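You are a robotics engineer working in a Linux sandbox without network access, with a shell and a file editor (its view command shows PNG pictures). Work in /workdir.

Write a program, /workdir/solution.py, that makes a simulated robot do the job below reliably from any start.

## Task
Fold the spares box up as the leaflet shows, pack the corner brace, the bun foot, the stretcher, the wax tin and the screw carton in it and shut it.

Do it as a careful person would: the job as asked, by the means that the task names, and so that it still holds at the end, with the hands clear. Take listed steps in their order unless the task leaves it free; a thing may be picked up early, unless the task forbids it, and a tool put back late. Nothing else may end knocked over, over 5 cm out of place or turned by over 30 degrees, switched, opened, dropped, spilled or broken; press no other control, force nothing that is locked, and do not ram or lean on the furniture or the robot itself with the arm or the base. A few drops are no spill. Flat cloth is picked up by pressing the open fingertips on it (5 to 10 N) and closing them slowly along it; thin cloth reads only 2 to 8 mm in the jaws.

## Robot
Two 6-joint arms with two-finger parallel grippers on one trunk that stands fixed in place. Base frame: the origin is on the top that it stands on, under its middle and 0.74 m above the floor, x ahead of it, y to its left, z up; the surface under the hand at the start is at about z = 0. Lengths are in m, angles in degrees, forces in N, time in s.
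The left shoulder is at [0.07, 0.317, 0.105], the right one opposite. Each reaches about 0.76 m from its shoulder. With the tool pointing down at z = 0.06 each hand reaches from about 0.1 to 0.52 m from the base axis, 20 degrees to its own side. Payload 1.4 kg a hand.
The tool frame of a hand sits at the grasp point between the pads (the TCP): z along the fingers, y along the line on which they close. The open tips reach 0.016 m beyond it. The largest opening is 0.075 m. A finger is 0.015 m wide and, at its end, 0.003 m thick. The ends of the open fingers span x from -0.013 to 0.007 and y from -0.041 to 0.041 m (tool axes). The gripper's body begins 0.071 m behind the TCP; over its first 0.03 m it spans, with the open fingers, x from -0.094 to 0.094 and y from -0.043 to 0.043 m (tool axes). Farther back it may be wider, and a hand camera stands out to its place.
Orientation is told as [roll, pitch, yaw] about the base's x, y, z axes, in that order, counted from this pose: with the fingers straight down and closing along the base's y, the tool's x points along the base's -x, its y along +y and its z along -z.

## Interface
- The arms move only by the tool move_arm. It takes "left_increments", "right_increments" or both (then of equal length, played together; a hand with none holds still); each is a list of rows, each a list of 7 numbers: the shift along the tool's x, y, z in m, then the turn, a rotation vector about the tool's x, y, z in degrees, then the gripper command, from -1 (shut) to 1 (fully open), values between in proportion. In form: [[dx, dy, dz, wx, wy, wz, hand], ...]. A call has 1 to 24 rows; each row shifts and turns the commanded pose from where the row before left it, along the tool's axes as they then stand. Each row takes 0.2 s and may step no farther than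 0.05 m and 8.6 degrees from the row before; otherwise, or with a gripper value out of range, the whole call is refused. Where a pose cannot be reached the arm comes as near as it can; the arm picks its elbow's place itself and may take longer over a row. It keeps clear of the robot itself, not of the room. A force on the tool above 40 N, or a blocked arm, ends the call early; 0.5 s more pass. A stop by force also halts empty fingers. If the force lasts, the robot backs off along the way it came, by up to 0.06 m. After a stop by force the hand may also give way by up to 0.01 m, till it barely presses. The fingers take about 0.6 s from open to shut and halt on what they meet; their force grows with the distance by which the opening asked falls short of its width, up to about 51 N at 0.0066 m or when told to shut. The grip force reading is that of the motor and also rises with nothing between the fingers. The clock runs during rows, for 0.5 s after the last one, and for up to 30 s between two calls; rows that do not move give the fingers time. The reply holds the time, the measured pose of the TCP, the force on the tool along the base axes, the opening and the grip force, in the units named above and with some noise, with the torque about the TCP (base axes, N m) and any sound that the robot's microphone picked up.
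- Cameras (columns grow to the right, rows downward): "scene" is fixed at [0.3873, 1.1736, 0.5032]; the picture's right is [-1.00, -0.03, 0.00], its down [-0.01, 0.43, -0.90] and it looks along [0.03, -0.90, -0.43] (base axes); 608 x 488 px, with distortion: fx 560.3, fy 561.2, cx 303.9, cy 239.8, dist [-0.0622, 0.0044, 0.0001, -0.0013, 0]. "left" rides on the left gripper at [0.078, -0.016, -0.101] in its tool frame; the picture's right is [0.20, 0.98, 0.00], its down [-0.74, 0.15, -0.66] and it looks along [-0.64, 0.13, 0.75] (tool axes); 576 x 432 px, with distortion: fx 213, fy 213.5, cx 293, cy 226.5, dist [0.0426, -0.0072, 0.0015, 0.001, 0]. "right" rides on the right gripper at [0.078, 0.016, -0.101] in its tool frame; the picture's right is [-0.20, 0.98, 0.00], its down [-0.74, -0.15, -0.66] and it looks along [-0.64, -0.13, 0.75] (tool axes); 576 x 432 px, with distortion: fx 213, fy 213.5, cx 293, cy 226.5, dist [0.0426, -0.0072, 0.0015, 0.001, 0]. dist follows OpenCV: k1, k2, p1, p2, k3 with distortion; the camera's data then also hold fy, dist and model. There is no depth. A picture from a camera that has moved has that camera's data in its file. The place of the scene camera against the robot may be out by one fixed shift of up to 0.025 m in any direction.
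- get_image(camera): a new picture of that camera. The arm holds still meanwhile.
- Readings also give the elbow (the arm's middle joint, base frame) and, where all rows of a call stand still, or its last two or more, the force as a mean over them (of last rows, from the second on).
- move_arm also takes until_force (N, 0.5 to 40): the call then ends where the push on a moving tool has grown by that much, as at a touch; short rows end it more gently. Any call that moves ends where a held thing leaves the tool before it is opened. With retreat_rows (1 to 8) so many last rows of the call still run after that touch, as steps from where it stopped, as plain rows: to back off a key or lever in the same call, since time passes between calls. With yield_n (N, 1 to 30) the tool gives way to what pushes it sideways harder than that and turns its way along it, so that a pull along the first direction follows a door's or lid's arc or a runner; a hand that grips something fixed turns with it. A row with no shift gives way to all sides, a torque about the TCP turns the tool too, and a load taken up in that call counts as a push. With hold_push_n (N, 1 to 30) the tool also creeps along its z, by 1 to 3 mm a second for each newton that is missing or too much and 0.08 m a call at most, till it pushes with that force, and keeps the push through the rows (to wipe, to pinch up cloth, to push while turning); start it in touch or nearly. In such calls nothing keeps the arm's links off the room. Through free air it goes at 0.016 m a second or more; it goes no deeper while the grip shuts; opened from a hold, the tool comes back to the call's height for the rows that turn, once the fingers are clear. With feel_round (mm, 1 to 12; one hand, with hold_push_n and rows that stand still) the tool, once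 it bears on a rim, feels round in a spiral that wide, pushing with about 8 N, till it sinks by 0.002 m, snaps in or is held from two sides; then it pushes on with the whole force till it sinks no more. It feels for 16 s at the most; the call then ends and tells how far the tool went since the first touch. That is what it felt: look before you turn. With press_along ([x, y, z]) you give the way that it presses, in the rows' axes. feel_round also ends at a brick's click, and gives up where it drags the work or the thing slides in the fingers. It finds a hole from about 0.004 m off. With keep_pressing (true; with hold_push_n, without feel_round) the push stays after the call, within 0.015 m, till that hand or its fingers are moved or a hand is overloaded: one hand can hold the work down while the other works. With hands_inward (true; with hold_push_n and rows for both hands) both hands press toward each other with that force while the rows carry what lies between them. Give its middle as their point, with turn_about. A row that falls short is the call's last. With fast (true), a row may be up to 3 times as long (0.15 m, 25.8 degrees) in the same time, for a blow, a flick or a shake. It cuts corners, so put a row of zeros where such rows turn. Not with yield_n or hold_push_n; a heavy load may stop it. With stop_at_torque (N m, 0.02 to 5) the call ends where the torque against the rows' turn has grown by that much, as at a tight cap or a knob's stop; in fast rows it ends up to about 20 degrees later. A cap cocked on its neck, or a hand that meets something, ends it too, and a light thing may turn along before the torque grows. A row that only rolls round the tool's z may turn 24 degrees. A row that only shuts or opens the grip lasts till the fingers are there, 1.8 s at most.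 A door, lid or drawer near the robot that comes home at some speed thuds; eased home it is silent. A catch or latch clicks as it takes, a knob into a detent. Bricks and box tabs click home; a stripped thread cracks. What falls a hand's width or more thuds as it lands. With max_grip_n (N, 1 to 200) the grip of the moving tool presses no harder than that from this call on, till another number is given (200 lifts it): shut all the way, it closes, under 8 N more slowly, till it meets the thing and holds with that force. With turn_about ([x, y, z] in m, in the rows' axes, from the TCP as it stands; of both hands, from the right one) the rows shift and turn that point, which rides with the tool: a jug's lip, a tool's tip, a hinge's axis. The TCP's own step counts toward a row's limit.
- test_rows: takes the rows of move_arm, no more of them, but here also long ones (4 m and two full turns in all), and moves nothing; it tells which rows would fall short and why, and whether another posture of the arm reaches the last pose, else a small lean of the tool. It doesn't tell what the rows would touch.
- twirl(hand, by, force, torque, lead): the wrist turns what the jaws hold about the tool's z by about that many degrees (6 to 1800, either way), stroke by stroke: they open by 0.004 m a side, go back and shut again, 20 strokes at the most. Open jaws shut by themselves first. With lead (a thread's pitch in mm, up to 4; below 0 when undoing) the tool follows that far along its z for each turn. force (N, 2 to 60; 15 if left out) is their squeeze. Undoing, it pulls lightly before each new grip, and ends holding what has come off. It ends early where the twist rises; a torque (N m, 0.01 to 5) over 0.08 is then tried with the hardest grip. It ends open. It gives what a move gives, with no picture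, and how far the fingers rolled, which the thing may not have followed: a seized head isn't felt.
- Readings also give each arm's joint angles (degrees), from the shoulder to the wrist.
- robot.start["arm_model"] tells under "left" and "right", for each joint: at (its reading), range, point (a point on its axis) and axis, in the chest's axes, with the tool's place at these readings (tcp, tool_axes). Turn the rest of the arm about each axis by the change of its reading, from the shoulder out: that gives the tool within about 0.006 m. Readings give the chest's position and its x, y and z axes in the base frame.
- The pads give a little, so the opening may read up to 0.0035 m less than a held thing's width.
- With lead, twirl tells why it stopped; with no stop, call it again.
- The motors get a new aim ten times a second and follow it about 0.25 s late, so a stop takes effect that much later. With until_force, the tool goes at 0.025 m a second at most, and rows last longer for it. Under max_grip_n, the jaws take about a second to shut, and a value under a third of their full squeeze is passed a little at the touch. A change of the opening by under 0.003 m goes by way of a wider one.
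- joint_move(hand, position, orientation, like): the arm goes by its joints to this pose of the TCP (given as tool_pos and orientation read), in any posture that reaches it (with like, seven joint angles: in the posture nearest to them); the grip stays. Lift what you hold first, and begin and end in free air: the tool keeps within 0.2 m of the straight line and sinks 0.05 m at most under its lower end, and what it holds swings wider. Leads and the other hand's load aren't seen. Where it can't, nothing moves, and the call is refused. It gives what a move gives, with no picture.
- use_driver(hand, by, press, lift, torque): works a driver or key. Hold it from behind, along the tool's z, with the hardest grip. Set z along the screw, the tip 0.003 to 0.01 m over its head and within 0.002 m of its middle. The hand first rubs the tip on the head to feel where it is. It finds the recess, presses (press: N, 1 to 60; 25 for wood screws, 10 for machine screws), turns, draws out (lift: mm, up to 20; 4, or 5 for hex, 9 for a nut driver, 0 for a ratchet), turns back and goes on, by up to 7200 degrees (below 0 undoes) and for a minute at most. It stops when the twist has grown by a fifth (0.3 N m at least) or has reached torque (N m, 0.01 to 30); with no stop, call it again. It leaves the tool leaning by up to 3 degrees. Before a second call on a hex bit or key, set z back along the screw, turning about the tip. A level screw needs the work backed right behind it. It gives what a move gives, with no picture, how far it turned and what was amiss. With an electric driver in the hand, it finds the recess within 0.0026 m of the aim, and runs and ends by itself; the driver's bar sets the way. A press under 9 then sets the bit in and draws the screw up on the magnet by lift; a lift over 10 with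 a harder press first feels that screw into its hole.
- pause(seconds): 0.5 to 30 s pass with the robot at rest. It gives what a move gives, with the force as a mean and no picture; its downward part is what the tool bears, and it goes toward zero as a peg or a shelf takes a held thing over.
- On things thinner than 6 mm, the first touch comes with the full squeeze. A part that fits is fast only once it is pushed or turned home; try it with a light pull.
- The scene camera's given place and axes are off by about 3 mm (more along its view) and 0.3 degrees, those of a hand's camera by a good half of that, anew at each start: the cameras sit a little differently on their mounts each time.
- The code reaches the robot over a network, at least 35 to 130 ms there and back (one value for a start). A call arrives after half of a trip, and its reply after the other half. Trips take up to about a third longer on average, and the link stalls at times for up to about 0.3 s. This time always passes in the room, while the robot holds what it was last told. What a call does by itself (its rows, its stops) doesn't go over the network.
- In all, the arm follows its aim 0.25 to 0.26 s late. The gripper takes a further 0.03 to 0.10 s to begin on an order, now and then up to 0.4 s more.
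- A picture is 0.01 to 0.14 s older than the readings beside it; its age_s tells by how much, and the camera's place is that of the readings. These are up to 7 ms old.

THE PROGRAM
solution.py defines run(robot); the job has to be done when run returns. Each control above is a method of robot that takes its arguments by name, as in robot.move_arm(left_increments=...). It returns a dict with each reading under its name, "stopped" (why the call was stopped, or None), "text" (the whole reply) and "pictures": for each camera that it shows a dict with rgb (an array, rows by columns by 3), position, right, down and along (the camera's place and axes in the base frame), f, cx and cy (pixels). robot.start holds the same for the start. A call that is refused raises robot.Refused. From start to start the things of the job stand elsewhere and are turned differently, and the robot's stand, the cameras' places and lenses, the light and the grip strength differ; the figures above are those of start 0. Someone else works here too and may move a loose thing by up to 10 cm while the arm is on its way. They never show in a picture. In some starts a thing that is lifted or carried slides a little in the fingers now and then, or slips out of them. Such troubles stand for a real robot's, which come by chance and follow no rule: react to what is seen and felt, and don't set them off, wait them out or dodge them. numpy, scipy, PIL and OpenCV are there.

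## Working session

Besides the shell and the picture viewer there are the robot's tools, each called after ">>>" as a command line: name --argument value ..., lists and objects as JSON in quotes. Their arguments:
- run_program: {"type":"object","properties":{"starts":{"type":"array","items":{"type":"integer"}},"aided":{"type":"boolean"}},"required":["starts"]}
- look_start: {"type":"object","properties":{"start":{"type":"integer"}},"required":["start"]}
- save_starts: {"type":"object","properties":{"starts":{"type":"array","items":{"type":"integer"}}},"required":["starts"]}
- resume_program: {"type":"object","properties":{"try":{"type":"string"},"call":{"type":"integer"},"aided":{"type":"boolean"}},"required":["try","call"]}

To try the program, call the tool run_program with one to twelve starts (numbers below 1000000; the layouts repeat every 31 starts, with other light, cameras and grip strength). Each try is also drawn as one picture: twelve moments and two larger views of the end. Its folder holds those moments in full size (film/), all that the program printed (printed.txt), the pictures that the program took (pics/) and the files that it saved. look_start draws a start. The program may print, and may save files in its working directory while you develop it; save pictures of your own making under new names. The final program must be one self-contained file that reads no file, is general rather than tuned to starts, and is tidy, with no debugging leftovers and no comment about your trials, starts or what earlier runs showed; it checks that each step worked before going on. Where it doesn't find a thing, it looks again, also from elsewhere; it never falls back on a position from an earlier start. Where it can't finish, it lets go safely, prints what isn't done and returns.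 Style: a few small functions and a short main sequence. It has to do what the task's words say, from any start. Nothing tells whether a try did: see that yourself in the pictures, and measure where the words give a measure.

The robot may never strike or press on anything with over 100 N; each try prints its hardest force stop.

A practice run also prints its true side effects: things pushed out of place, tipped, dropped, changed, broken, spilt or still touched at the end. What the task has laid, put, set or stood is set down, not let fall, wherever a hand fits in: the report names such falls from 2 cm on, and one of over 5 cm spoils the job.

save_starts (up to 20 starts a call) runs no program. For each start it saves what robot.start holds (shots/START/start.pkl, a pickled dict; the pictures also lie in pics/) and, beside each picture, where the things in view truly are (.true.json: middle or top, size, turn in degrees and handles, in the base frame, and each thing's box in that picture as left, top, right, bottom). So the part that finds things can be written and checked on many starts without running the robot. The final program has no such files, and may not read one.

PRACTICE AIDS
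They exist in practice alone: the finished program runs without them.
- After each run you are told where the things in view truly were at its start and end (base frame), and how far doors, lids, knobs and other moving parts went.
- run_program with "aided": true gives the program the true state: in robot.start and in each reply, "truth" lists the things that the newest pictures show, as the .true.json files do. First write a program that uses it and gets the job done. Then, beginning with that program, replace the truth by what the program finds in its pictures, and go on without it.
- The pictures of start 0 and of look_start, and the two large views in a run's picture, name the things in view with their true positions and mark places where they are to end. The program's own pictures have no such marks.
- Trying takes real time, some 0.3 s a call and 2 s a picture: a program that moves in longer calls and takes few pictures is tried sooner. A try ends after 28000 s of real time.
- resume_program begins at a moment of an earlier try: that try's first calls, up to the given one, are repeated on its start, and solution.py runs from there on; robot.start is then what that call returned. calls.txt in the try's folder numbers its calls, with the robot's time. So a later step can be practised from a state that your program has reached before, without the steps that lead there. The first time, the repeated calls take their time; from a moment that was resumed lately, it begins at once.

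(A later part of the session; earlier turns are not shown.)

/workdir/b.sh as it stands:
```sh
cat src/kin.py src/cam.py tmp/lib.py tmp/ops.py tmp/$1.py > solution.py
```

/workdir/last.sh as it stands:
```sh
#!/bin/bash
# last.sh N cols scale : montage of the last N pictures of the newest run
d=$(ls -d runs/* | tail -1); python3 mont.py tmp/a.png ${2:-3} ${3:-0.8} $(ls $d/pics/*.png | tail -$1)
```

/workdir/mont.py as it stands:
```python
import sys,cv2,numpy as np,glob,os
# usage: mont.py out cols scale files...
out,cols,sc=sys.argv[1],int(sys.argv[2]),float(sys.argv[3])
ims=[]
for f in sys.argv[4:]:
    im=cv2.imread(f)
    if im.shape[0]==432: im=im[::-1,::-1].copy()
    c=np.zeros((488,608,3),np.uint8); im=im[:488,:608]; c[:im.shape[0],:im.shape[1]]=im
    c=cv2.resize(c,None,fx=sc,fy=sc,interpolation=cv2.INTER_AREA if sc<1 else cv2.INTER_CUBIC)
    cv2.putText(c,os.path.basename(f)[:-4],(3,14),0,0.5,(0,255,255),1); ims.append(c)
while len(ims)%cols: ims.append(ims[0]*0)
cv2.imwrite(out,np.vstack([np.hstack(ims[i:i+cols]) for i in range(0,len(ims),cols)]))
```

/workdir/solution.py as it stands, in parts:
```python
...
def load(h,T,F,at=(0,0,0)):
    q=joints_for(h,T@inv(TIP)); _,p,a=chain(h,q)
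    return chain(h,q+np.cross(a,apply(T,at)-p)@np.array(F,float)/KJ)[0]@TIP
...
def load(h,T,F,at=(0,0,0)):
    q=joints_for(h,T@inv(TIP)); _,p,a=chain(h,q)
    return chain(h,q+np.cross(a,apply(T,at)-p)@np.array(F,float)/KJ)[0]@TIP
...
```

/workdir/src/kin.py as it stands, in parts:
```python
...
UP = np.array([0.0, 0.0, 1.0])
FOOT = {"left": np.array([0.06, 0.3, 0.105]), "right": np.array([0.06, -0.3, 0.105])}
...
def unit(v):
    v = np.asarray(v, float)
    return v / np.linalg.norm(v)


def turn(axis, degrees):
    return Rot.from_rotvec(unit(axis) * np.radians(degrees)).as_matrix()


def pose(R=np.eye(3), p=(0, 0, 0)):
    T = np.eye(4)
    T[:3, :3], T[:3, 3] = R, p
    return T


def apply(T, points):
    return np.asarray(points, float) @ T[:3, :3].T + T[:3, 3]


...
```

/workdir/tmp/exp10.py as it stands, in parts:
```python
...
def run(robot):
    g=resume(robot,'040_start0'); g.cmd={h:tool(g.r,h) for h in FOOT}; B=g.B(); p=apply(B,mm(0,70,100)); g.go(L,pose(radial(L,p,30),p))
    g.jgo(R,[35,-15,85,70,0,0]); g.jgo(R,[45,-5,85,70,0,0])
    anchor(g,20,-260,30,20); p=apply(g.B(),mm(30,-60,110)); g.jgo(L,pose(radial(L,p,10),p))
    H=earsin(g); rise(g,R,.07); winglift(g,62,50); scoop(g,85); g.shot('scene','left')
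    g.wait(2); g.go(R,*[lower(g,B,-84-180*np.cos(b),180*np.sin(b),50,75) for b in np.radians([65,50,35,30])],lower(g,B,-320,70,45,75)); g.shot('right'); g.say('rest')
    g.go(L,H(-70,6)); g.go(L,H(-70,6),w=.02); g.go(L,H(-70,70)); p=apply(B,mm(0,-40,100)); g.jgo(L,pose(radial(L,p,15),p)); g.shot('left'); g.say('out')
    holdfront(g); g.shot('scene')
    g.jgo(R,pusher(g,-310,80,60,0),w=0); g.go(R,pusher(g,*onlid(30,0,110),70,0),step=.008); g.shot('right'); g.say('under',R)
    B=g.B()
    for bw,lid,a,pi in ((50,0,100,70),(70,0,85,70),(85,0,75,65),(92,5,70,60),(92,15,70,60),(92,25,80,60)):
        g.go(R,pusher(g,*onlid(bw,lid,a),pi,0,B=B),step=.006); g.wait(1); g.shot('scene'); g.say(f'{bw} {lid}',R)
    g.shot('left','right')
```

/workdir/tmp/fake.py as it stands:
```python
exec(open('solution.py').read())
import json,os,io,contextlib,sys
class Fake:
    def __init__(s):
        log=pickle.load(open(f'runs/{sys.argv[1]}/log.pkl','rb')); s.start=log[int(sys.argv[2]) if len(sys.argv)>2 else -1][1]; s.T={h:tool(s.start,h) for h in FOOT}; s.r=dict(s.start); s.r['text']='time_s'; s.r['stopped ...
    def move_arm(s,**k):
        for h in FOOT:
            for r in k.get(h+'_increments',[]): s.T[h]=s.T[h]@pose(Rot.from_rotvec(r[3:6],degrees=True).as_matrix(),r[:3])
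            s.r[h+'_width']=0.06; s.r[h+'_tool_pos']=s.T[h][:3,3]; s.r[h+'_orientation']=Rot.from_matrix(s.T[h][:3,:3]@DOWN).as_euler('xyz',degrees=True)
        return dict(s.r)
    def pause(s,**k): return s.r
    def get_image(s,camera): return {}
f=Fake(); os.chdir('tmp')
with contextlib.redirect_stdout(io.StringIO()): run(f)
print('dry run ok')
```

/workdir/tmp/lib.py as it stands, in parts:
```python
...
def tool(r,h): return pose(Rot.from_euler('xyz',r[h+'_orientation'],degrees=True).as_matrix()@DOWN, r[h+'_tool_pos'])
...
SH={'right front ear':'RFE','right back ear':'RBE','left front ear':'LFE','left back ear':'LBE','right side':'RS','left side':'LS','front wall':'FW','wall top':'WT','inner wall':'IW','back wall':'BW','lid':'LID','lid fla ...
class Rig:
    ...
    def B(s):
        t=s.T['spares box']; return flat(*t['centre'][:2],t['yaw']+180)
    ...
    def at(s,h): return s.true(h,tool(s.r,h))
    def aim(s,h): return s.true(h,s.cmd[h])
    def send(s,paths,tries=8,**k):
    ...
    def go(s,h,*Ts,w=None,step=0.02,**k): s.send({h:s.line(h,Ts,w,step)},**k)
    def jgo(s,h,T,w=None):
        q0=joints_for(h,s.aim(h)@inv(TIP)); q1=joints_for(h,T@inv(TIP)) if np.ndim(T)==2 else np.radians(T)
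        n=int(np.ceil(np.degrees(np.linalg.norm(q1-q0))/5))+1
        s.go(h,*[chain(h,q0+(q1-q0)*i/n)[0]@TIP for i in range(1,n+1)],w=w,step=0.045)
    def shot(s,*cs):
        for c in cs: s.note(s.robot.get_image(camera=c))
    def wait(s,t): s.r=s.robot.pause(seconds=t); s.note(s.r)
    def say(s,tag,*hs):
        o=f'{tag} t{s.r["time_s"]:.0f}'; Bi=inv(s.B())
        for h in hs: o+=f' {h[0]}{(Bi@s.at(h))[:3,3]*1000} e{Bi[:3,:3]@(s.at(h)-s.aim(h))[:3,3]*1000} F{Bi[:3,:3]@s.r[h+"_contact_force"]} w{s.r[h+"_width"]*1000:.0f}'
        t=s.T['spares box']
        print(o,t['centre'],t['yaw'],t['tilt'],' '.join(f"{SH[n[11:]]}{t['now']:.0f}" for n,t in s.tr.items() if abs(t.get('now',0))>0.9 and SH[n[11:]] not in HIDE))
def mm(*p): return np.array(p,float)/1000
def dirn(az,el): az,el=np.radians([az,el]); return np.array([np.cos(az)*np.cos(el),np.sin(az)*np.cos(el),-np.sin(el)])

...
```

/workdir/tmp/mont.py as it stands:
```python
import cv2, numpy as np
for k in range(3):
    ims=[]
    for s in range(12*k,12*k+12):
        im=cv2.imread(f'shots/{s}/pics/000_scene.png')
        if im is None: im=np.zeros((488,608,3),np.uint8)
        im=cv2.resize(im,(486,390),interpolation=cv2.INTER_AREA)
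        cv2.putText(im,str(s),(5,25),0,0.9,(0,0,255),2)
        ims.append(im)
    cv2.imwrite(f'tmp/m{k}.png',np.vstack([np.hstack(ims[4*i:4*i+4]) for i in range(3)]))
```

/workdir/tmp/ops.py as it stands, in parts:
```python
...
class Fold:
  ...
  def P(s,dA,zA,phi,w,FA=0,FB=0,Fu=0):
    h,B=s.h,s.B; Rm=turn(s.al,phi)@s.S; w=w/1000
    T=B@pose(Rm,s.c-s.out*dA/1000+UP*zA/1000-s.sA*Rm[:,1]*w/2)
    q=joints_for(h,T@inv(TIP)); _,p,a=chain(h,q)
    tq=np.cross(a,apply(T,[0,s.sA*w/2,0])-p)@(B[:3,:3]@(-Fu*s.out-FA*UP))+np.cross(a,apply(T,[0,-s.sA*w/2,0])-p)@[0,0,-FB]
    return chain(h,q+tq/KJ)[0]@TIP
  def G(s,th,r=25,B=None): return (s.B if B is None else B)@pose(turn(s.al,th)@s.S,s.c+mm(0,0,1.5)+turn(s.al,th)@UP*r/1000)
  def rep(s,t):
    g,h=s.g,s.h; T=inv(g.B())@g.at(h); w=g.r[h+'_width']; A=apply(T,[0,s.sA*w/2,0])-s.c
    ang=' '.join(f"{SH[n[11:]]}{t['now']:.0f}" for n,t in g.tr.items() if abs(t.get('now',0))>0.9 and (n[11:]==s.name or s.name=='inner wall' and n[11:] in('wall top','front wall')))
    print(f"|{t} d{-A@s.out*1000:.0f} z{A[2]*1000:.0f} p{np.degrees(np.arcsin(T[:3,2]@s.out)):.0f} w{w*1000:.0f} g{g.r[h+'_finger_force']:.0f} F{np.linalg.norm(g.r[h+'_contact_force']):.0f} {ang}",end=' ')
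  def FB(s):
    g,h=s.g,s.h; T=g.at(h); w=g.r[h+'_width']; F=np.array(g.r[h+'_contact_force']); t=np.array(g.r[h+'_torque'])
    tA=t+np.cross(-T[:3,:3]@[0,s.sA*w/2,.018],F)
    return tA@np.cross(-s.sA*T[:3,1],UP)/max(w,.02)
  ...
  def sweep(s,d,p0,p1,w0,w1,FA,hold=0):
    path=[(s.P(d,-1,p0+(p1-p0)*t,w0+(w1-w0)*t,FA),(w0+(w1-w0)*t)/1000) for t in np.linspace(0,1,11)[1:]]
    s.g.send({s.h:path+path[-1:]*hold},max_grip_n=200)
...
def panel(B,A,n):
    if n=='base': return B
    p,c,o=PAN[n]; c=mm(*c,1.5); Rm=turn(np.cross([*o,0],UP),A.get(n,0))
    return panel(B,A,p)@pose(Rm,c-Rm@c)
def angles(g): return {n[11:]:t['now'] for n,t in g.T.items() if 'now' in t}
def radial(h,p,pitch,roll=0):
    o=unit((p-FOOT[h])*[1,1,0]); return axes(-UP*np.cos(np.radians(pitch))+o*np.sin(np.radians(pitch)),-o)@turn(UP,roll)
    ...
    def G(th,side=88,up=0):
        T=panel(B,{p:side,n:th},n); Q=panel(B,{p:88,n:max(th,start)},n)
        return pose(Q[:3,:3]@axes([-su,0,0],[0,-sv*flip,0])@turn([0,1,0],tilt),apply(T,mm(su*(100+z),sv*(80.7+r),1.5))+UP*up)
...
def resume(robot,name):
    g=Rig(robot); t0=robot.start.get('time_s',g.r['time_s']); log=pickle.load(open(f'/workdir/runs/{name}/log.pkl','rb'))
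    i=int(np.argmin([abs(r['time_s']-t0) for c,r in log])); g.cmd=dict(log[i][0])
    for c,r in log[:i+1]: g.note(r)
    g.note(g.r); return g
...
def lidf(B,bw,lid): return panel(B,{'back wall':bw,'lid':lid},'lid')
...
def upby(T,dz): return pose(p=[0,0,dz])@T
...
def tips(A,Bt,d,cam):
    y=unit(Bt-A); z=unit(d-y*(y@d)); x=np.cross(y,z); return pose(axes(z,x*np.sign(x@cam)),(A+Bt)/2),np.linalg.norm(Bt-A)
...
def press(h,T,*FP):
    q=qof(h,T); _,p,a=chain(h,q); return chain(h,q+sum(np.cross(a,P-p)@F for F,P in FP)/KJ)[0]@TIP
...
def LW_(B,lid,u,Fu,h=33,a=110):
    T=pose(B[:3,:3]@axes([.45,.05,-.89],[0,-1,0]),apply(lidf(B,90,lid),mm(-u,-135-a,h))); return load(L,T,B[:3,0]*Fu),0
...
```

View /workdir/tmp/a.png

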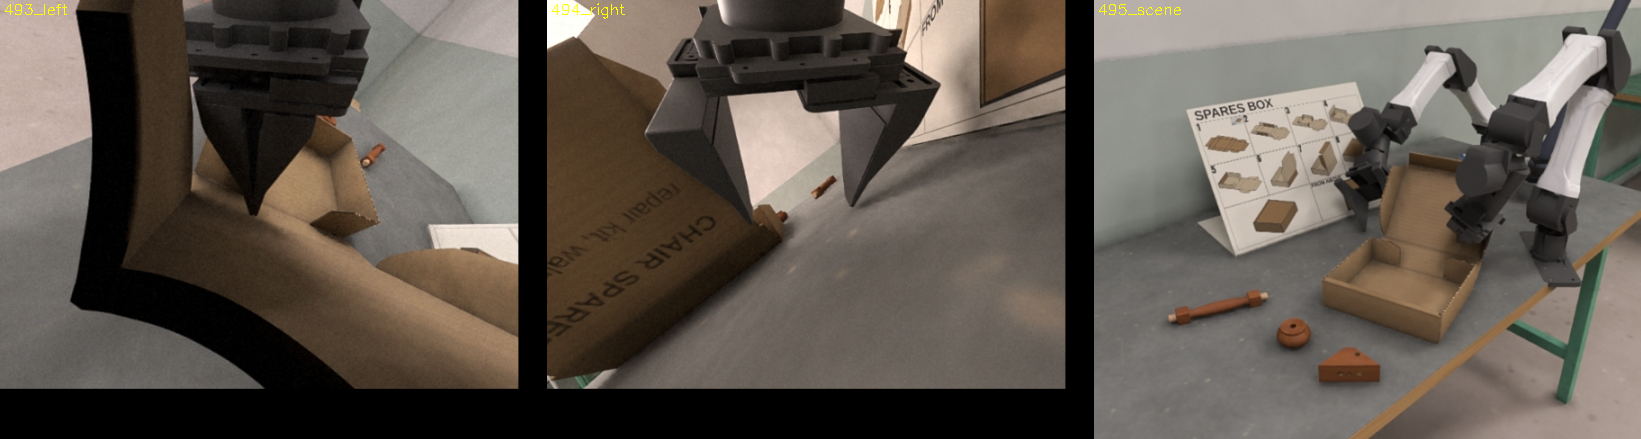

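```bash
cd /workdir; cat >> tmp/ops.py <<'E'
def RT(B,lid,ui,ai,hi,uo,ao,ho,Fd=0,Fu=0,Fv=0,pitch=64):
    F=lidf(B,90,lid); Q=B[:3,:3]; A,O=apply(F,mm(ui,-135-ai,hi)),apply(F,mm(uo,-135-ao,ho))
    T,w=tips(A,O,Q@dirn(90,90-pitch),Q@[-.5,-1,-1]); return press(R,T,(Q@[0,Fv,-Fd],A),(Q@[-Fu,0,0],O)),w
def keys(K,n=7): return [k for a,b in zip(K,K[1:]) for k in np.linspace(a,b,n+1)[1:]]
def wingsin(g,B):
    g.jgo(L,pose(p=B[:3,:3]@mm(0,30,0))@LW_(B,33,140,0)[0],w=0); g.go(L,LW_(B,33,120,0)[0]); g.shot('left'); g.say('beside',L,R)
    K=np.array([(33,66,165,8,117,118,30,3,0,0),(33,66,165,8,108,116,32,3,1,0),(33,66,165,8,100,114,33,3,4,0),(33,66,165,8,94,114,33,3,6,0),(33,66,165,8,92,114,33,3,8,1),(43,66,162,3,92,114,33,3,8,1),(53,66,155,-2,92,114,33,3,7,1),(65,60,150,-2,94,114,33,3,6,0),(70,60,150,-2,96,114,25,4,3,0)])
    for a,b in zip(K,K[1:]):
        ks=keys([a,b]); g.send({L:[LW_(B,k[0],k[4],k[8],h=k[6]) for k in ks],R:[RT(B,*k) for k in ks]},max_grip_n=200)
        g.shot('left','right'); g.say(f'{b[[0,4,8]]}',L,R); print('   ',{SH[k]:v for k,v in angles(g).items() if 'wing' in k})
        if np.linalg.norm((g.B()-B)[:3,3])>.04: break
E
cat > tmp/exp11.py <<'E'
HIDE={'WT','IW','FW','RFE','LFE','LBE','RBE','RS','LS','LW','RW'}
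def run(robot):
    g=resume(robot,'061_start0'); B=g.B(); G=g.at(L)
    K=[(34,55,120,-2,122,120,32,1,0,1),(34,55,120,-2,122,120,-8,1,0,1),(34,55,125,-2,86,112,-2,1,0,1),(34,60,168,-10,86,112,-2,1,0,1),(34,66,168,8,86,112,-2,1,0,1),(33,66,165,8,100,114,-8,3,0,0),(33,66,165,8,117,118,-6,3,0,0),(33,66,165,8,117,118,30,3,0,0)]
    g.send({R:[RT(B,*k) for k in keys(K[:5])]}); g.shot('left'); g.say('over',R)
    g.send({R:[RT(B,*k) for k in keys(K[4:])]}); g.shot('left','right'); g.say('ceiling',R)
    g.go(L,g.at(L)); g.go(L,g.aim(L),w=.02); g.go(L,pose(p=B[:3,:3]@mm(-15,0,10))@G,pose(p=B[:3,:3]@mm(-15,0,28))@G,pose(p=B[:3,:3]@mm(-70,20,40))@G); g.shot('left'); g.say('let go',R)
    wingsin(g,g.B()); g.shot('scene')
E
sh b.sh exp11; python3 tmp/fake.py 061_start0 -6
```

```text
dry run ok
```

>>> resume_program --try "061_start0" --call 386 --aided true

```text
start 0: the program ran to its end; ended at 825 s after 17 calls; force stops 0; side effects: spares lid is still touched; spares right dust is still touched; picture: runs/065_start0/film.png
truly, at the start (base frame, m): spares box middle [0.322, 0.347, 0.002], turned 147.0 degrees; corner brace middle [0.435, 0.632, 0.016], turned -178.0 degrees; spares box inside top [0.321, 0.346, 0.003], turned 147.0 degrees; bun foot middle [0.523, 0.565, 0.014], turned -6.0 degrees; stretcher middle [0.657, 0.497, 0.011], turned -155.0 degrees; wax tin middle [0.284, -0.018, 0.011], turned -149.0 degrees; screw carton middle [0.14, -0.204, 0.013], turned -78.0 degrees; spares box right front ear middle [0.275, 0.509, 0.002], turned to -0.0 degrees (shut 90.0, open 0.0); spares box right side middle [0.215, 0.417, 0.002], turned to 0.0 degrees (shut 90.0, open 0.0); spares box right back ear middle [0.156, 0.325,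 0.002], turned to 0.0 degrees (shut 90.0, open 0.0); tape measure middle [0.198, -0.071, 0.019], turned -49.0 degrees; spares box front wall middle [0.382, 0.439, 0.002], turned to -0.0 degrees (shut 90.0, open 0.0); spares box wall top middle [0.397, 0.463, 0.002], turned to -0.0 degrees (shut 90.0, open 0.0); spares box inner wall middle [0.413, 0.487, 0.002], turned to -0.0 degrees (shut 90.0, open 0.0); spares box back wall middle [0.262, 0.255, 0.002], turned to -0.0 degrees (shut 90.0, open 0.0); spares box right lid wing middle [0.105, 0.229, 0.002], turned to 0.0 degrees (shut 90.0, open 0.0)
truly, at the end (base frame, m): spares box middle [0.359, 0.324, 0.002], turned 156.0 degrees; corner brace middle [0.435, 0.632, 0.016], turned -178.0 degrees; bun foot middle [0.523, 0.565, 0.014], turned -6.0 degrees; stretcher middle [0.657, 0.497, 0.011], turned -155.0 degrees; spares box right lid wing middle [0.245, 0.323, 0.125], turned to 72.5 degrees (shut 90.0, open 0.0); spares box left lid wing middle [0.432, 0.238, 0.125], turned to 75.9 degrees (shut 90.0, open 0.0); spares box lid middle [0.331, 0.263, 0.127], turned to 26.3 degrees (shut 90.0, open 0.0); spares box left back ear middle [0.392, 0.22, 0.028], turned to 88.9 degrees (shut 90.0, open 0.0); spares box right side middle [0.266, 0.366, 0.027], turned to 88.8 degrees (shut 90.0, open 0.0); spares box lid flap middle [0.35, 0.304, 0.207], turned to 59.4 degrees (shut 90.0, open 0.0); spares box back wall middle [0.323, 0.244, 0.027], turned to 81.7 degrees (shut 90.0, open 0.0); spares box right back ear middle [0.258, 0.28, 0.028], turned to 88.9 degrees (shut 90.0, open 0.0); spares box left side middle [0.452, 0.282, 0.027], turned to 88.8 degrees (shut 90.0, open 0.0); spares box wall top middle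 [0.393, 0.398, 0.054], turned to 73.2 degrees (shut 90.0, open 0.0); leaflet middle [0.579, 0.111, 0.133], turned -139.0 degrees; spares box front wall middle [0.394, 0.401, 0.027], turned to 89.7 degrees (shut 90.0, open 0.0)
truly, parts that move: spares box right front ear turns from 90 (shut) to 0 (open) degrees: -0 at the start, -0 to 89.8 on the way, 89.6 at the end; spares box right side turns from 90 (shut) to 0 (open) degrees: 0 at the start, 0 to 88.8 on the way, 88.8 at the end; spares box right back ear turns from 90 (shut) to 0 (open) degrees: 0 at the start, 0 to 90 on the way, 88.9 at the end; spares box front wall turns from 90 (shut) to 0 (open) degrees: -0 at the start, -0 to 90.3 on the way, 89.7 at the end; spares box wall top turns from 90 (shut) to 0 (open) degrees: -0 at the start, -0 to 80 on the way, 73.2 at the end; spares box inner wall turns from 90 (shut) to 0 (open) degrees: -0 at the start, -0 to 105.7 on the way, 105.7 at the end; spares box back wall turns from 90 (shut) to 0 (open) degrees: -0 at the start, -0 to 90.5 on the way, 81.7 at the end; spares box right lid wing turns from 90 (shut) to 0 (open) degrees: 0 at the start, 0 to 72.5 on the way, 72.5 at the end
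over t807 r[ 74.9 -11.2 160.3] e[-3.  -5.   0.6] F[ 0.9 -3.8 -1.1] w60 [0.334, 0.272, 0.002] 143.0 0 LID34 FL60
ceiling t812 r[ 90.8  -4.5 130.1] e[-2.7 -1.1  6.5] F[-0.7 -1.2  1.1] w73 [0.334, 0.272, 0.002] 143.0 0 LID37 FL60 BW90
let go t816 r[ 89.8 -22.4 130.8] e[-3.5 -0.6  7.1] F[-0.7 -0.8  1.9] w73 [0.339, 0.281, 0.002] 148.0 0 LID31 FL59 BW90
beside t822 l[-121.8    0.1  127. ] e[-1.5 -0.6 -0.4] F[-0.6  1.4  0.1] w0 r[ 89.7 -23.8 130.7] e[-3.4 -0.6  7. ] F[ 0.8 -0.6  0.3] w73 [0.34, 0.282, 0.002] 148.0 0 LID30 FL59 BW90
[ 33 108   1] t825 l[-107.9  -33.1  128.6] e[-3.5 -2.1 -1. ] F[-0.4  0.4  0.1] w0 r[ 77.6 -60.4 126.4] e[ 0.4 -0.2  3.9] F[ 0.6 -0.2  0.4] w69 [0.359, 0.324, 0.002] 156.0 0 LID26 FL59 BW82
    {'LW': 75.9, 'RW': 72.5}
```

```bash
cd /workdir; ./last.sh 3 3 0.9
```

```text
(no output)
```

View /workdir/tmp/a.png

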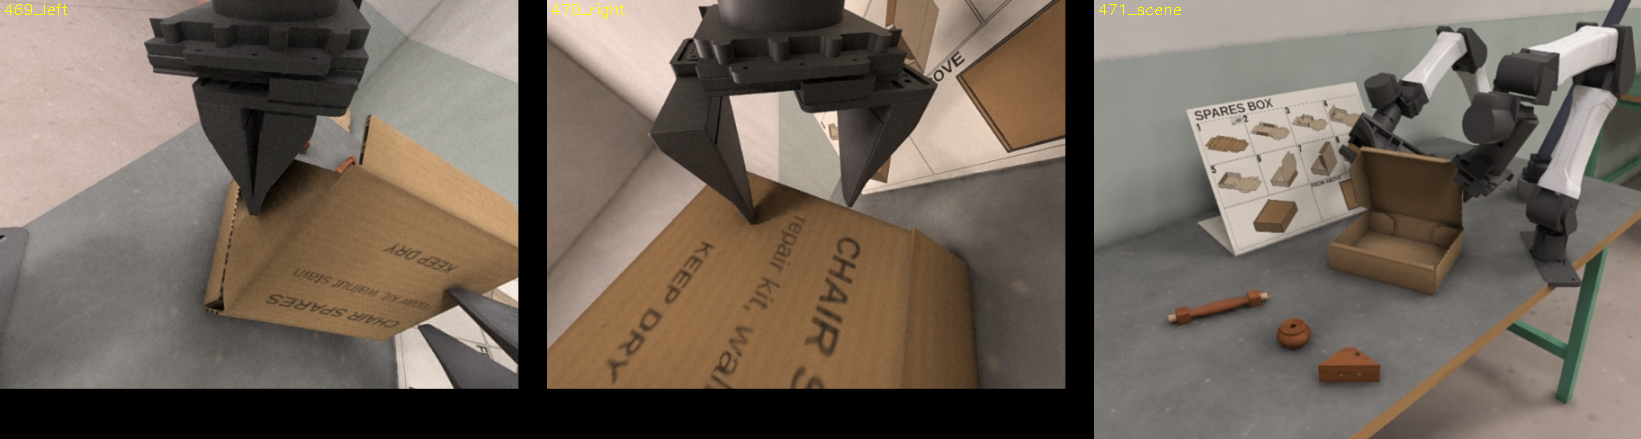

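```bash
cd /workdir; sed -n '/^def run/,$p' runs/039_start0/solution.py; cat runs/039_start0/printed.txt | tr '|' '\n' | grep -E 'shut|open|wing|flap'; python3 - <<'E'
import pickle,glob
M={}
for f in sorted(glob.glob('runs/*/log.pkl')):
    for c,r in pickle.load(open(f,'rb')):
        for t in r.get('truth',[]):
            if t.get('now',0)>130: M.setdefault((f[5:8],t['name'][11:]),[]).append(t['now'])
for k,v in M.items(): print(k,max(v))
E
```

```text
def run(robot):
    g=resume(robot,'038_start0'); parkR(g)
    carryf(g,g.B()@flat(.02,.17,0),False); g.shot('scene')
    f=Fold(g,L,'lid flap',1,-10); g.jgo(L,f.G(0,80)); g.shot('left'); f.erect(last=48); f.leave(); g.shot('left')
    f=Fold(g,L,'left lid wing',1,0); g.jgo(L,f.G(0,80)); g.shot('left'); f.erect(last=55); f.leave(); g.shot('left')
    f=Fold(g,L,'right lid wing',-1,0); g.jgo(L,f.G(0,80)); g.shot('left'); f.erect(last=45); f.leave(); g.shot('left','scene')
lid flap
shut d4 z0 p46 w4 g16 F16 FL131 
open d1 z0 p1 w74 g0 F14 FL74 
left lid wing
shut d-1 z-3 p54 w7 g46 F26 LW134 
open d-1 z-1 p1 w75 g0 F13 LW76 
right lid wing
shut d5 z-1 p43 w5 g22 F18 RW126 ! ['left hand out of reach, approached as far as the arm can: row 10 (row 10: t']
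    f=Fold(g,L,'right lid wing',-1,0); g.jgo(L,f.G(0,80)); g.shot('left'); f.erect(last=45); f.leave(); g.shot('left','scene')
    roll=last; s.sweep(d,0,roll,g.r[h+'_width']*1000,2,12,14); s.rep('shut'); s.sweep(d,roll,0,2,75,12); s.rep('open'); g.go(h,P(d,10,0,75)); print()Traceback (most recent call last):
  File "<stdin>", line 4, in <module>
ValueError: too many values to unpack (expected 2)
```

```bash
cd /workdir; cat runs/*/printed.txt | grep -oE '\b[A-Z]{2,3}1[3-9][0-9]\b' | sort | uniq -c | sort -k2 | tr '\n' ' '; cat > tmp/exp11.py <<'E'
HIDE={'WT','IW','FW','RFE','LFE','LBE','RBE','RS','LS','FL','RW'}
def run(robot):
    g=resume(robot,'040_start0'); g.cmd={h:tool(g.r,h) for h in FOOT}; B=g.B(); p=apply(B,mm(0,70,100)); g.go(L,pose(radial(L,p,30),p))
    f=Fold(g,L,'left lid wing',1,0); g.jgo(L,f.G(0,100),w=.075); g.shot('left'); P=f.P
    def now(t): print(t,g.r['time_s'],angles(g)['left lid wing'])
    g.go(L,P(20,60,0,75),P(20,10,0,75)); g.go(L,P(20,2,0,75,3),step=.004); g.go(L,P(20,-1,0,75,18))
    for hold in (1,10,30,60):
        f.sweep(20,0,40,75,11,18,5); now('in')
        for k in range(max(1,hold//30)): g.wait(min(hold,30))
        g.shot('left'); f.rep('held'); now('held'); f.sweep(20,40,0,11,75,14); g.shot('left'); now('free'); g.wait(5); g.shot('left'); now('later')
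    for k in range(2):
        f.sweep(20,0,40,75,2,18,15); g.shot('left'); f.rep('hard'); now('hard'); f.sweep(20,40,0,11,75,14); g.shot('left'); now('free')
    g.wait(30); g.shot('left'); now('later')
E
sh b.sh exp11; python3 tmp/fake.py 040_start0 8
```

```text
      1 FL131       9 IW130       2 IW131       1 IW132       1 IW139       1 IW142       1 IW147       1 IW154       1 LBE134       1 LFE135       1 LS130       1 LS135       1 LW134       1 RBE133       1 RFE135       1 RS136 dry run ok
```

>>> resume_program --try "040_start0" --call 316 --aided true

```text
start 0: the program ran to its end; ended at 890 s after 47 calls; force stops 0; side effects: spares lid is still touched; picture: runs/066_start0/film.png
truly, at the start (base frame, m): spares box middle [0.322, 0.347, 0.002], turned 147.0 degrees; corner brace middle [0.435, 0.632, 0.016], turned -178.0 degrees; spares box inside top [0.321, 0.346, 0.003], turned 147.0 degrees; bun foot middle [0.523, 0.565, 0.014], turned -6.0 degrees; stretcher middle [0.657, 0.497, 0.011], turned -155.0 degrees; wax tin middle [0.284, -0.018, 0.011], turned -149.0 degrees; screw carton middle [0.14, -0.204, 0.013], turned -78.0 degrees; spares box right front ear middle [0.275, 0.509, 0.002], turned to -0.0 degrees (shut 90.0, open 0.0); spares box right side middle [0.215, 0.417, 0.002], turned to 0.0 degrees (shut 90.0, open 0.0); spares box right back ear middle [0.156, 0.325, 0.002], turned to 0.0 degrees (shut 90.0, open 0.0); tape measure middle [0.198, -0.071, 0.019], turned -49.0 degrees; spares box front wall middle [0.382, 0.439, 0.002], turned to -0.0 degrees (shut 90.0, open 0.0); spares box wall top middle [0.397, 0.463, 0.002], turned to -0.0 degrees (shut 90.0, open 0.0); spares box inner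 wall middle [0.413, 0.487, 0.002], turned to -0.0 degrees (shut 90.0, open 0.0); spares box back wall middle [0.262, 0.255, 0.002], turned to -0.0 degrees (shut 90.0, open 0.0); spares box right lid wing middle [0.105, 0.229, 0.002], turned to 0.0 degrees (shut 90.0, open 0.0)
truly, at the end (base frame, m): spares box middle [0.316, 0.288, 0.002], turned 139.0 degrees; corner brace middle [0.435, 0.632, 0.016], turned -178.0 degrees; spares box inside top [0.315, 0.286, 0.003], turned 139.0 degrees; bun foot middle [0.523, 0.565, 0.014], turned -6.0 degrees; stretcher middle [0.657, 0.497, 0.011], turned -155.0 degrees; wax tin middle [0.287, -0.03, 0.011], turned -142.0 degrees; screw carton middle [0.14, -0.204, 0.013], turned -78.0 degrees; spares box left lid wing middle [0.251, 0.057, 0.021], turned to 76.7 degrees (shut 90.0, open 0.0); tape measure middle [0.198, -0.071, 0.019], turned -49.0 degrees; spares box lid middle [0.176, 0.126, 0.001], turned to 0.1 degrees (shut 90.0, open 0.0); spares box left back ear middle [0.315, 0.172, 0.028], turned to 74.2 degrees (shut 90.0, open 0.0); spares box lid flap middle [0.12, 0.061, 0.022], turned to 73.1 degrees (shut 90.0, open 0.0); spares box back wall middle [0.244, 0.205, 0.002], turned to -0.1 degrees (shut 90.0, open 0.0); spares box left side middle [0.393, 0.221, 0.027], turned to 88.7 degrees (shut 90.0, open 0.0); spares box right lid wing middle [0.095, 0.191, 0.02], turned to 69.8 degrees (shut 90.0, open 0.0); spares box right back ear middle [0.202, 0.269, 0.028], turned to 73.8 degrees (shut 90.0, open 0.0)
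truly, parts that move: spares box right front ear turns from 90 (shut) to 0 (open) degrees: -0 at the start, -0 to 89.6 on the way, 89.6 at the end; spares box right side turns from 90 (shut) to 0 (open) degrees: 0 at the start, 0 to 88.9 on the way, 88.9 at the end; spares box right back ear turns from 90 (shut) to 0 (open) degrees: 0 at the start, 0 to 74 on the way, 73.8 at the end; spares box front wall turns from 90 (shut) to 0 (open) degrees: -0 at the start, -0 to 89.5 on the way, 89.5 at the end; spares box wall top turns from 90 (shut) to 0 (open) degrees: -0 at the start, -0 to 80.8 on the way, 80.8 at the end; spares box inner wall turns from 90 (shut) to 0 (open) degrees: -0 at the start, -0 to 98.3 on the way, 98.3 at the end; spares box back wall turns from 90 (shut) to 0 (open) degrees: -0 at the start, -0.1 to -0 on the way, -0.1 at the end; spares box right lid wing turns from 90 (shut) to 0 (open) degrees: 0 at the start, 0 to 70.2 on the way, 69.8 at the end
! ['stopped in row 15 (left hand): the arm was blocked (hand on something outsi']
in 692.0 118.8
|held d0 z8 p44 w11 g1 F2 LW119 held 693.5 119.0
free 696.8 76.8
later 702.4 76.8
! ['stopped in row 15 (left hand): the arm was blocked (hand on something outsi']
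in 706.5 115.9
|held d-0 z5 p40 w11 g1 F3 LW116 held 717.0 115.7
free 720.0 76.8
later 725.7 76.8
! ['stopped in row 15 (left hand): the arm was blocked (hand on something outsi']
in 729.8 116.2
|held d-3 z4 p40 w11 g1 F2 LW116 held 760.3 116.1
free 763.3 76.8
later 769.0 76.8
in 772.6 116.7
|held d6 z-6 p37 w10 g0 F20 LW117 held 833.7 116.8
free 836.3 76.8
later 841.9 76.8
|hard d6 z-7 p37 w3 g23 F25 LW125 hard 848.0 125.1
free 850.9 76.8
! ['stopped in row 24 (left hand): the arm was blocked; the commanded pose is n']
|hard d-3 z3 p40 w5 g18 F9 LW123 hard 856.8 123.3
free 859.8 76.8
later 890.4 76.7
```

```bash
cd /workdir; python3 - <<'E'
import pickle
l=pickle.load(open('runs/066_start0/log.pkl','rb'))
print([x for c,r in l for x in r['text'].split('\n') if 'blocked' in x][0])
l=pickle.load(open('runs/039_start0/log.pkl','rb'))
for i,(c,r) in enumerate(l):
    for t in r.get('truth',[]):
        if t.get('now',0)>125: print(i,r['time_s'],t)
E
grep -n "" runs/039_start0/calls.txt | awk '$2>590 && $2<612'
```

```text
stopped in row 15 (left hand): the arm was blocked (hand on something outside); the commanded pose is now the measured one
27 547.5 {'name': 'spares box lid flap', 'centre': [0.246, 0.165, 0.018], 'handles': [[0.252, 0.172, 0.028]], 'moves': 'turns', 'axis': [-0.77, 0.63, 0.0], 'pivot': [0.237, 0.155, 0.001], 'now': 130.6, 'shut_open': [90.0, 0.0]}
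28 548.2 {'name': 'spares box lid flap', 'centre': [0.246, 0.166, 0.018], 'handles': [[0.252, 0.173, 0.028]], 'moves': 'turns', 'axis': [-0.77, 0.63, 0.0], 'pivot': [0.237, 0.155, 0.001], 'now': 130.8, 'shut_open': [90.0, 0.0]}
50 606.8 {'name': 'spares box left lid wing', 'centre': [0.343, 0.162, 0.016], 'handles': [[0.327, 0.16, 0.027]], 'moves': 'turns', 'axis': [-0.63, -0.78, 0.0], 'pivot': [0.356, 0.156, 0.001], 'now': 134.0, 'shut_open': [90.0, 0.0]}
51 607.5 {'name': 'spares box left lid wing', 'centre': [0.343, 0.162, 0.016], 'handles': [[0.327, 0.16, 0.026]], 'moves': 'turns', 'axis': [-0.63, -0.78, 0.0], 'pivot': [0.356, 0.156, 0.001], 'now': 134.3, 'shut_open': [90.0, 0.0]}
70 655.4 {'name': 'spares box right lid wing', 'centre': [0.215, 0.265, 0.017], 'handles': [[0.215, 0.25, 0.03]], 'moves': 'turns', 'axis': [0.63, 0.78, 0.0], 'pivot': [0.208, 0.275, 0.001], 'now': 126.0, 'shut_open': [90.0, 0.0]}
279:279 591.3 s move_arm
280:280 592.7 s move_arm
281:281 596.6 s move_arm
282:282 600.0 s move_arm
283:283 601.4 s move_arm
284:284 606.8 s move_arm
285:285 607.5 s move_arm
286:286 610.1 s move_arm
287:287 611.0 s move_arm
```

```bash
cd /workdir; cat > tmp/exp11.py <<'E'
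HIDE={'WT','IW','FW','RFE','LFE','LBE','RBE','RS','LS','FL','RW'}
def run(robot):
    g=resume(robot,'039_start0')
    f=Fold(g,L,'left lid wing',1,0); P=f.P
    def now(t): print(t,g.r['time_s'],angles(g)['left lid wing'])
    def free(): f.sweep(3,55,0,2,75,12); now('free')
    g.wait(30); now('held'); g.wait(30); now('held'); free()
    for k in range(3): f.sweep(3,0,55,75,0,12,12); f.rep('shut'); now('again'); free()
    g.go(L,P(3,10,0,75),P(3,70,0,75)); B=g.B()
    Rm=B[:3,:3]@turn(f.al,0)@f.S
    def W(th,r,F):
        T=panel(B,{'left lid wing':th},'left lid wing'); return load(L,pose(Rm,apply(T,mm(97+r,-225,-2))),unit(T[:3,2]-UP)*F)
    g.go(L,upby(W(60,34,0),.04),w=0); g.go(L,W(60,34,0),w=0)
    print(g.r['text'])
E
sh b.sh exp11; python3 tmp/fake.py 039_start0 51
```

```text
dry run ok
```

>>> resume_program --try "039_start0" --call 285 --aided true

```text
start 0: the program ran to its end; ended at 697 s after 12 calls; force stops 0; side effects: none; picture: runs/067_start0/film.png
truly, at the start (base frame, m): spares box middle [0.322, 0.347, 0.002], turned 147.0 degrees; corner brace middle [0.435, 0.632, 0.016], turned -178.0 degrees; spares box inside top [0.321, 0.346, 0.003], turned 147.0 degrees; bun foot middle [0.523, 0.565, 0.014], turned -6.0 degrees; stretcher middle [0.657, 0.497, 0.011], turned -155.0 degrees; wax tin middle [0.284, -0.018, 0.011], turned -149.0 degrees; screw carton middle [0.14, -0.204, 0.013], turned -78.0 degrees; spares box right front ear middle [0.275, 0.509, 0.002], turned to -0.0 degrees (shut 90.0, open 0.0); spares box right side middle [0.215, 0.417, 0.002], turned to 0.0 degrees (shut 90.0, open 0.0); spares box right back ear middle [0.156, 0.325, 0.002], turned to 0.0 degrees (shut 90.0, open 0.0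); tape measure middle [0.198, -0.071, 0.019], turned -49.0 degrees; spares box front wall middle [0.382, 0.439, 0.002], turned to -0.0 degrees (shut 90.0, open 0.0); spares box wall top middle [0.397, 0.463, 0.002], turned to -0.0 degrees (shut 90.0, open 0.0); spares box inner wall middle [0.413, 0.487, 0.002], turned to -0.0 degrees (shut 90.0, open 0.0); spares box back wall middle [0.262, 0.255, 0.002], turned to -0.0 degrees (shut 90.0, open 0.0); spares box right lid wing middle [0.105, 0.229, 0.002], turned to 0.0 degrees (shut 90.0, open 0.0)
truly, at the end (base frame, m): spares box middle [0.416, 0.381, 0.002], turned 141.0 degrees; corner brace middle [0.435, 0.632, 0.016], turned -178.0 degrees; spares box inside top [0.415, 0.38, 0.003], turned 141.0 degrees; bun foot middle [0.523, 0.565, 0.014], turned -6.0 degrees; stretcher middle [0.657, 0.497, 0.011], turned -155.0 degrees; wax tin middle [0.288, -0.029, 0.011], turned -141.0 degrees; screw carton middle [0.14, -0.204, 0.013], turned -78.0 degrees; spares box left lid wing middle [0.356, 0.15, 0.021], turned to 84.3 degrees (shut 90.0, open 0.0); spares box lid middle [0.281, 0.214, 0.002], turned to 0.0 degrees (shut 90.0, open 0.0); spares box lid flap middle [0.228, 0.148, 0.022], turned to 73.4 degrees (shut 90.0, open 0.0); spares box left back ear middle [0.418, 0.265, 0.028], turned to 74.4 degrees (shut 90.0, open 0.0); spares box back wall middle [0.347, 0.296, 0.002], turned to -0.0 degrees (shut 90.0, open 0.0); leaflet middle [0.579, 0.111, 0.133], turned -139.0 degrees; spares box left side middle [0.495, 0.317, 0.027], turned to 88.8 degrees (shut 90.0, open 0.0); spares box right back ear middle [0.302, 0.359, 0.028], turned to 74.0 degrees (shut 90.0, open 0.0); spares box right lid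 wing middle [0.188, 0.285, 0.002], turned to 0.5 degrees (shut 90.0, open 0.0)
truly, parts that move: spares box right front ear turns from 90 (shut) to 0 (open) degrees: -0 at the start, -3.4 to 135 on the way, 89.6 at the end; spares box right side turns from 90 (shut) to 0 (open) degrees: 0 at the start, 0 to 136.2 on the way, 89 at the end; spares box right back ear turns from 90 (shut) to 0 (open) degrees: 0 at the start, -3.4 to 133.3 on the way, 74 at the end; spares box front wall turns from 90 (shut) to 0 (open) degrees: -0 at the start, -0.3 to 92.1 on the way, 89.5 at the end; spares box wall top turns from 90 (shut) to 0 (open) degrees: -0 at the start, -1.7 to 89.3 on the way, 83.2 at the end; spares box inner wall turns from 90 (shut) to 0 (open) degrees: -0 at the start, -0 to 130.7 on the way, 95.9 at the end; spares box back wall turns from 90 (shut) to 0 (open) degrees: -0 at the start, -2.8 to 1.6 on the way, -0 at the end; spares box right lid wing turns from 90 (shut) to 0 (open) degrees: 0 at the start, 0 to 0.5 on the way, 0.5 at the end
held 638.1 139.8
held 668.6 140.5
free 671.2 83.9
|shut d2 z-3 p55 w3 g51 F17 LW142 again 676.1 141.6
free 678.7 84.3
|shut d2 z-3 p54 w3 g51 F20 LW140 again 683.7 140.0
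free 686.2 84.3
|shut d2 z-3 p54 w3 g51 F20 LW140 again 691.2 139.7
free 693.8 84.3
time_s: 697.0
left_tool_pos: [0.3647, 0.1332, 0.0479]
left_orientation: [1.0, -1.0, 52.6]
left_contact_force: [0.6, -0.1, 0.7]
left_torque: [-0.02, 0.03, 0.02]
left_width: 0.0
left_finger_force: 36.4
left_joint angles: [22.2, 21.1, 0.0, 97.0, 62.6, 91.2, 74.9]
left_elbow: [0.1669, 0.2561, 0.351]
right_tool_pos: [0.2954, -0.1449, 0.2903]
right_orientation: [-5.3, -40.2, 40.2]
right_contact_force: [-0.9, -0.3, 0.9]
right_torque: [0.01, 0.03, 0.01]
right_width: 0.0
right_finger_force: 39.4
right_joint angles: [35.3, -15.2, 0.0, 84.8, 70.0, 92.1, -3.7]
right_elbow: [0.0201, -0.3278, 0.36]
left joints allow a turn about the tool's z of: [200.0, -40.0]
chest position: [0.0001, -0.0001, 0.1052]
chest axes: [[1.0, 0.0, 0.0], [0.0, 1.0, 0.0], [0.0, 0.0, 1.0]]
```

```bash
cd /workdir; cat >> tmp/ops.py <<'E'
def flatten(s,th,r=26,FA=15,hold=15):
    g,h=s.g,s.h; s.B=g.B(); d=s.L+5
    def at(t,FB=0,FA=FA):
        c,n=np.cos(np.radians(t)),np.sin(np.radians(t)); x,z=d+r*c+2*n,2+r*n-2*c; w=np.hypot(x,z)
        T=s.P(d,-1,np.degrees(np.arctan2(z,x)),w); Q=s.B[:3,:3]; N=Q@(-s.out*n+UP*c)*FB
        return press(h,T,(-UP*FA-N*[1,1,0],apply(T,mm(0,s.sA*w/2,0))),(N,apply(T,mm(0,-s.sA*w/2,0)))),w/1000
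    g.go(h,upby(at(50,0,0)[0],.05),w=.072); g.go(h,upby(at(50,0,0)[0],.01)); g.go(h,at(50,0,3)[0],step=.004); g.go(h,at(50)[0])
    p=[at(t,np.interp(t,[80,100,170],[0,8,17])) for t in np.linspace(50,th,20)]
    g.send({h:p+p[-1:]*hold},max_grip_n=200); s.rep(f'flat{th}'); g.send({h:[at(t) for t in np.linspace(th,50,14)]}); s.rep('free'); print()
    g.go(h,upby(at(50,0,0)[0],.01))
E
cat > tmp/exp11.py <<'E'
HIDE={'WT','IW','FW','RFE','LFE','LBE','RBE','RS','LS','FL','RW'}
def run(robot):
    g=resume(robot,'039_start0')
    f=Fold(g,L,'left lid wing',1,0); P=f.P
    f.sweep(3,55,0,2,75,12); g.go(L,P(3,10,0,75),P(3,70,0,75))
    for th in (150,162,178): flatten(f,th); g.shot('left')
E
sh b.sh exp11; python3 tmp/fake.py 039_start0 51
```

```text
dry run ok
```

>>> resume_program --try "039_start0" --call 285 --aided true

```text
start 0: the program ran to its end; ended at 666 s after 29 calls; force stops 0; side effects: none; picture: runs/068_start0/film.png
truly, at the start (base frame, m): spares box middle [0.322, 0.347, 0.002], turned 147.0 degrees; corner brace middle [0.435, 0.632, 0.016], turned -178.0 degrees; spares box inside top [0.321, 0.346, 0.003], turned 147.0 degrees; bun foot middle [0.523, 0.565, 0.014], turned -6.0 degrees; stretcher middle [0.657, 0.497, 0.011], turned -155.0 degrees; wax tin middle [0.284, -0.018, 0.011], turned -149.0 degrees; screw carton middle [0.14, -0.204, 0.013], turned -78.0 degrees; spares box right front ear middle [0.275, 0.509, 0.002], turned to -0.0 degrees (shut 90.0, open 0.0); spares box right side middle [0.215, 0.417, 0.002], turned to 0.0 degrees (shut 90.0, open 0.0); spares box right back ear middle [0.156, 0.325, 0.002], turned to 0.0 degrees (shut 90.0, open 0.0); tape measure middle [0.198, -0.071, 0.019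], turned -49.0 degrees; spares box front wall middle [0.382, 0.439, 0.002], turned to -0.0 degrees (shut 90.0, open 0.0); spares box wall top middle [0.397, 0.463, 0.002], turned to -0.0 degrees (shut 90.0, open 0.0); spares box inner wall middle [0.413, 0.487, 0.002], turned to -0.0 degrees (shut 90.0, open 0.0); spares box back wall middle [0.262, 0.255, 0.002], turned to -0.0 degrees (shut 90.0, open 0.0); spares box right lid wing middle [0.105, 0.229, 0.002], turned to 0.0 degrees (shut 90.0, open 0.0)
truly, at the end (base frame, m): spares box middle [0.417, 0.382, 0.002], turned 141.0 degrees; corner brace middle [0.435, 0.632, 0.016], turned -178.0 degrees; spares box inside top [0.416, 0.381, 0.003], turned 141.0 degrees; bun foot middle [0.523, 0.565, 0.014], turned -6.0 degrees; stretcher middle [0.657, 0.497, 0.011], turned -155.0 degrees; screw carton middle [0.14, -0.204, 0.013], turned -78.0 degrees; spares box left lid wing middle [0.354, 0.154, 0.021], turned to 100.9 degrees (shut 90.0, open 0.0); spares box lid middle [0.283, 0.215, 0.002], turned to 0.1 degrees (shut 90.0, open 0.0); spares box lid flap middle [0.23, 0.148, 0.022], turned to 73.4 degrees (shut 90.0, open 0.0); spares box left back ear middle [0.42, 0.266, 0.028], turned to 74.4 degrees (shut 90.0, open 0.0); spares box back wall middle [0.348, 0.296, 0.002], turned to -0.1 degrees (shut 90.0, open 0.0); spares box right lid wing middle [0.19, 0.285, 0.002], turned to 0.3 degrees (shut 90.0, open 0.0); spares box right back ear middle [0.304, 0.359, 0.028], turned to 74.0 degrees (shut 90.0, open 0.0); spares box left side middle [0.497, 0.318, 0.027], turned to 88.8 degrees (shut 90.0, open 0.0); leaflet middle [0.579, 0.111, 0.133], turned -139.0 degrees; tape measure middle [0.198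, -0.071, 0.019], turned -49.0 degrees
truly, parts that move: spares box right front ear turns from 90 (shut) to 0 (open) degrees: -0 at the start, -0 to -0 on the way, -0 at the end; spares box right side turns from 90 (shut) to 0 (open) degrees: 0 at the start, 0 to 88.9 on the way, 88.9 at the end; spares box right back ear turns from 90 (shut) to 0 (open) degrees: 0 at the start, 0 to 74.1 on the way, 74 at the end; spares box front wall turns from 90 (shut) to 0 (open) degrees: -0 at the start, -0 to -0 on the way, -0 at the end; spares box wall top turns from 90 (shut) to 0 (open) degrees: -0 at the start, -0 to -0 on the way, -0 at the end; spares box inner wall turns from 90 (shut) to 0 (open) degrees: -0 at the start, -0 to -0 on the way, -0 at the end; spares box back wall turns from 90 (shut) to 0 (open) degrees: -0 at the start, -0.1 to -0 on the way, -0.1 at the end; spares box right lid wing turns from 90 (shut) to 0 (open) degrees: 0 at the start, 0 to 0.3 on the way, 0.3 at the end
|flat150 d51 z-7 p31 w30 g0 F25 LW142 |free d44 z-1 p19 w69 g0 F15 LW83 
|flat162 d54 z-7 p25 w26 g0 F28 LW156 |free d48 z-1 p18 w69 g0 F15 LW92 
|flat178 d56 z-7 p11 w22 g0 F30 LW171 |free d50 z-1 p17 w69 g0 F16 LW101
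```

```bash
cd /workdir; sed -n '/^def run/,$p' runs/040_start0/solution.py; grep -n "ear(g" runs/02*/solution.py | grep -v def | cut -c1-250; sed -n 305,309p runs/040_start0/calls.txt
```

```text
def run(robot):
    g=resume(robot,'039_start0'); g.cmd[L]=tool(g.r,L); T=g.at(L); T[:3,3]+=[.015,.01,.01]; g.go(L,T); rise(g,L,.07)
    carryf(g,flat(.335,.27,320)); g.shot('scene'); liftlid(g); g.shot('scene','left')
runs/020_start0/solution.py:260:    ear(g,'left front ear',25); g.shot('scene'); ear(g,'right front ear'); g.shot('scene')
runs/020_start0/solution.py:262:    ear(g,'right back ear',10); g.shot('right'); ear(g,'left back ear'); g.shot('scene','left','right')
runs/021_start0/solution.py:259:    ear(g,'right front ear'); g.shot('scene')
runs/021_start0/solution.py:260:    ear(g,'left front ear',-1,22,r=42); g.shot('right')
runs/021_start0/solution.py:261:    ear(g,'left back ear',-1,r=42); g.shot('scene','left','right')
runs/022_start0/solution.py:278:    ear(g,'right back ear',1,15); g.shot('scene')
runs/022_start0/solution.py:279:    ear(g,'left front ear',-1,22,r=42); g.shot('right')
runs/024_start0/solution.py:279:    ear(g,'left front ear',-1,22,r=42,pre=15); g.shot('right'); rise(g,R,.04)
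runs/024_start0/solution.py:281:    ear(g,'right back ear',1,25); g.shot('scene'); rise(g,R,.04)
305 650.0 s move_arm
306 655.4 s move_arm
307 658.0 s move_arm
308 659.0 s move_arm
309 660.3 s move_arm
```

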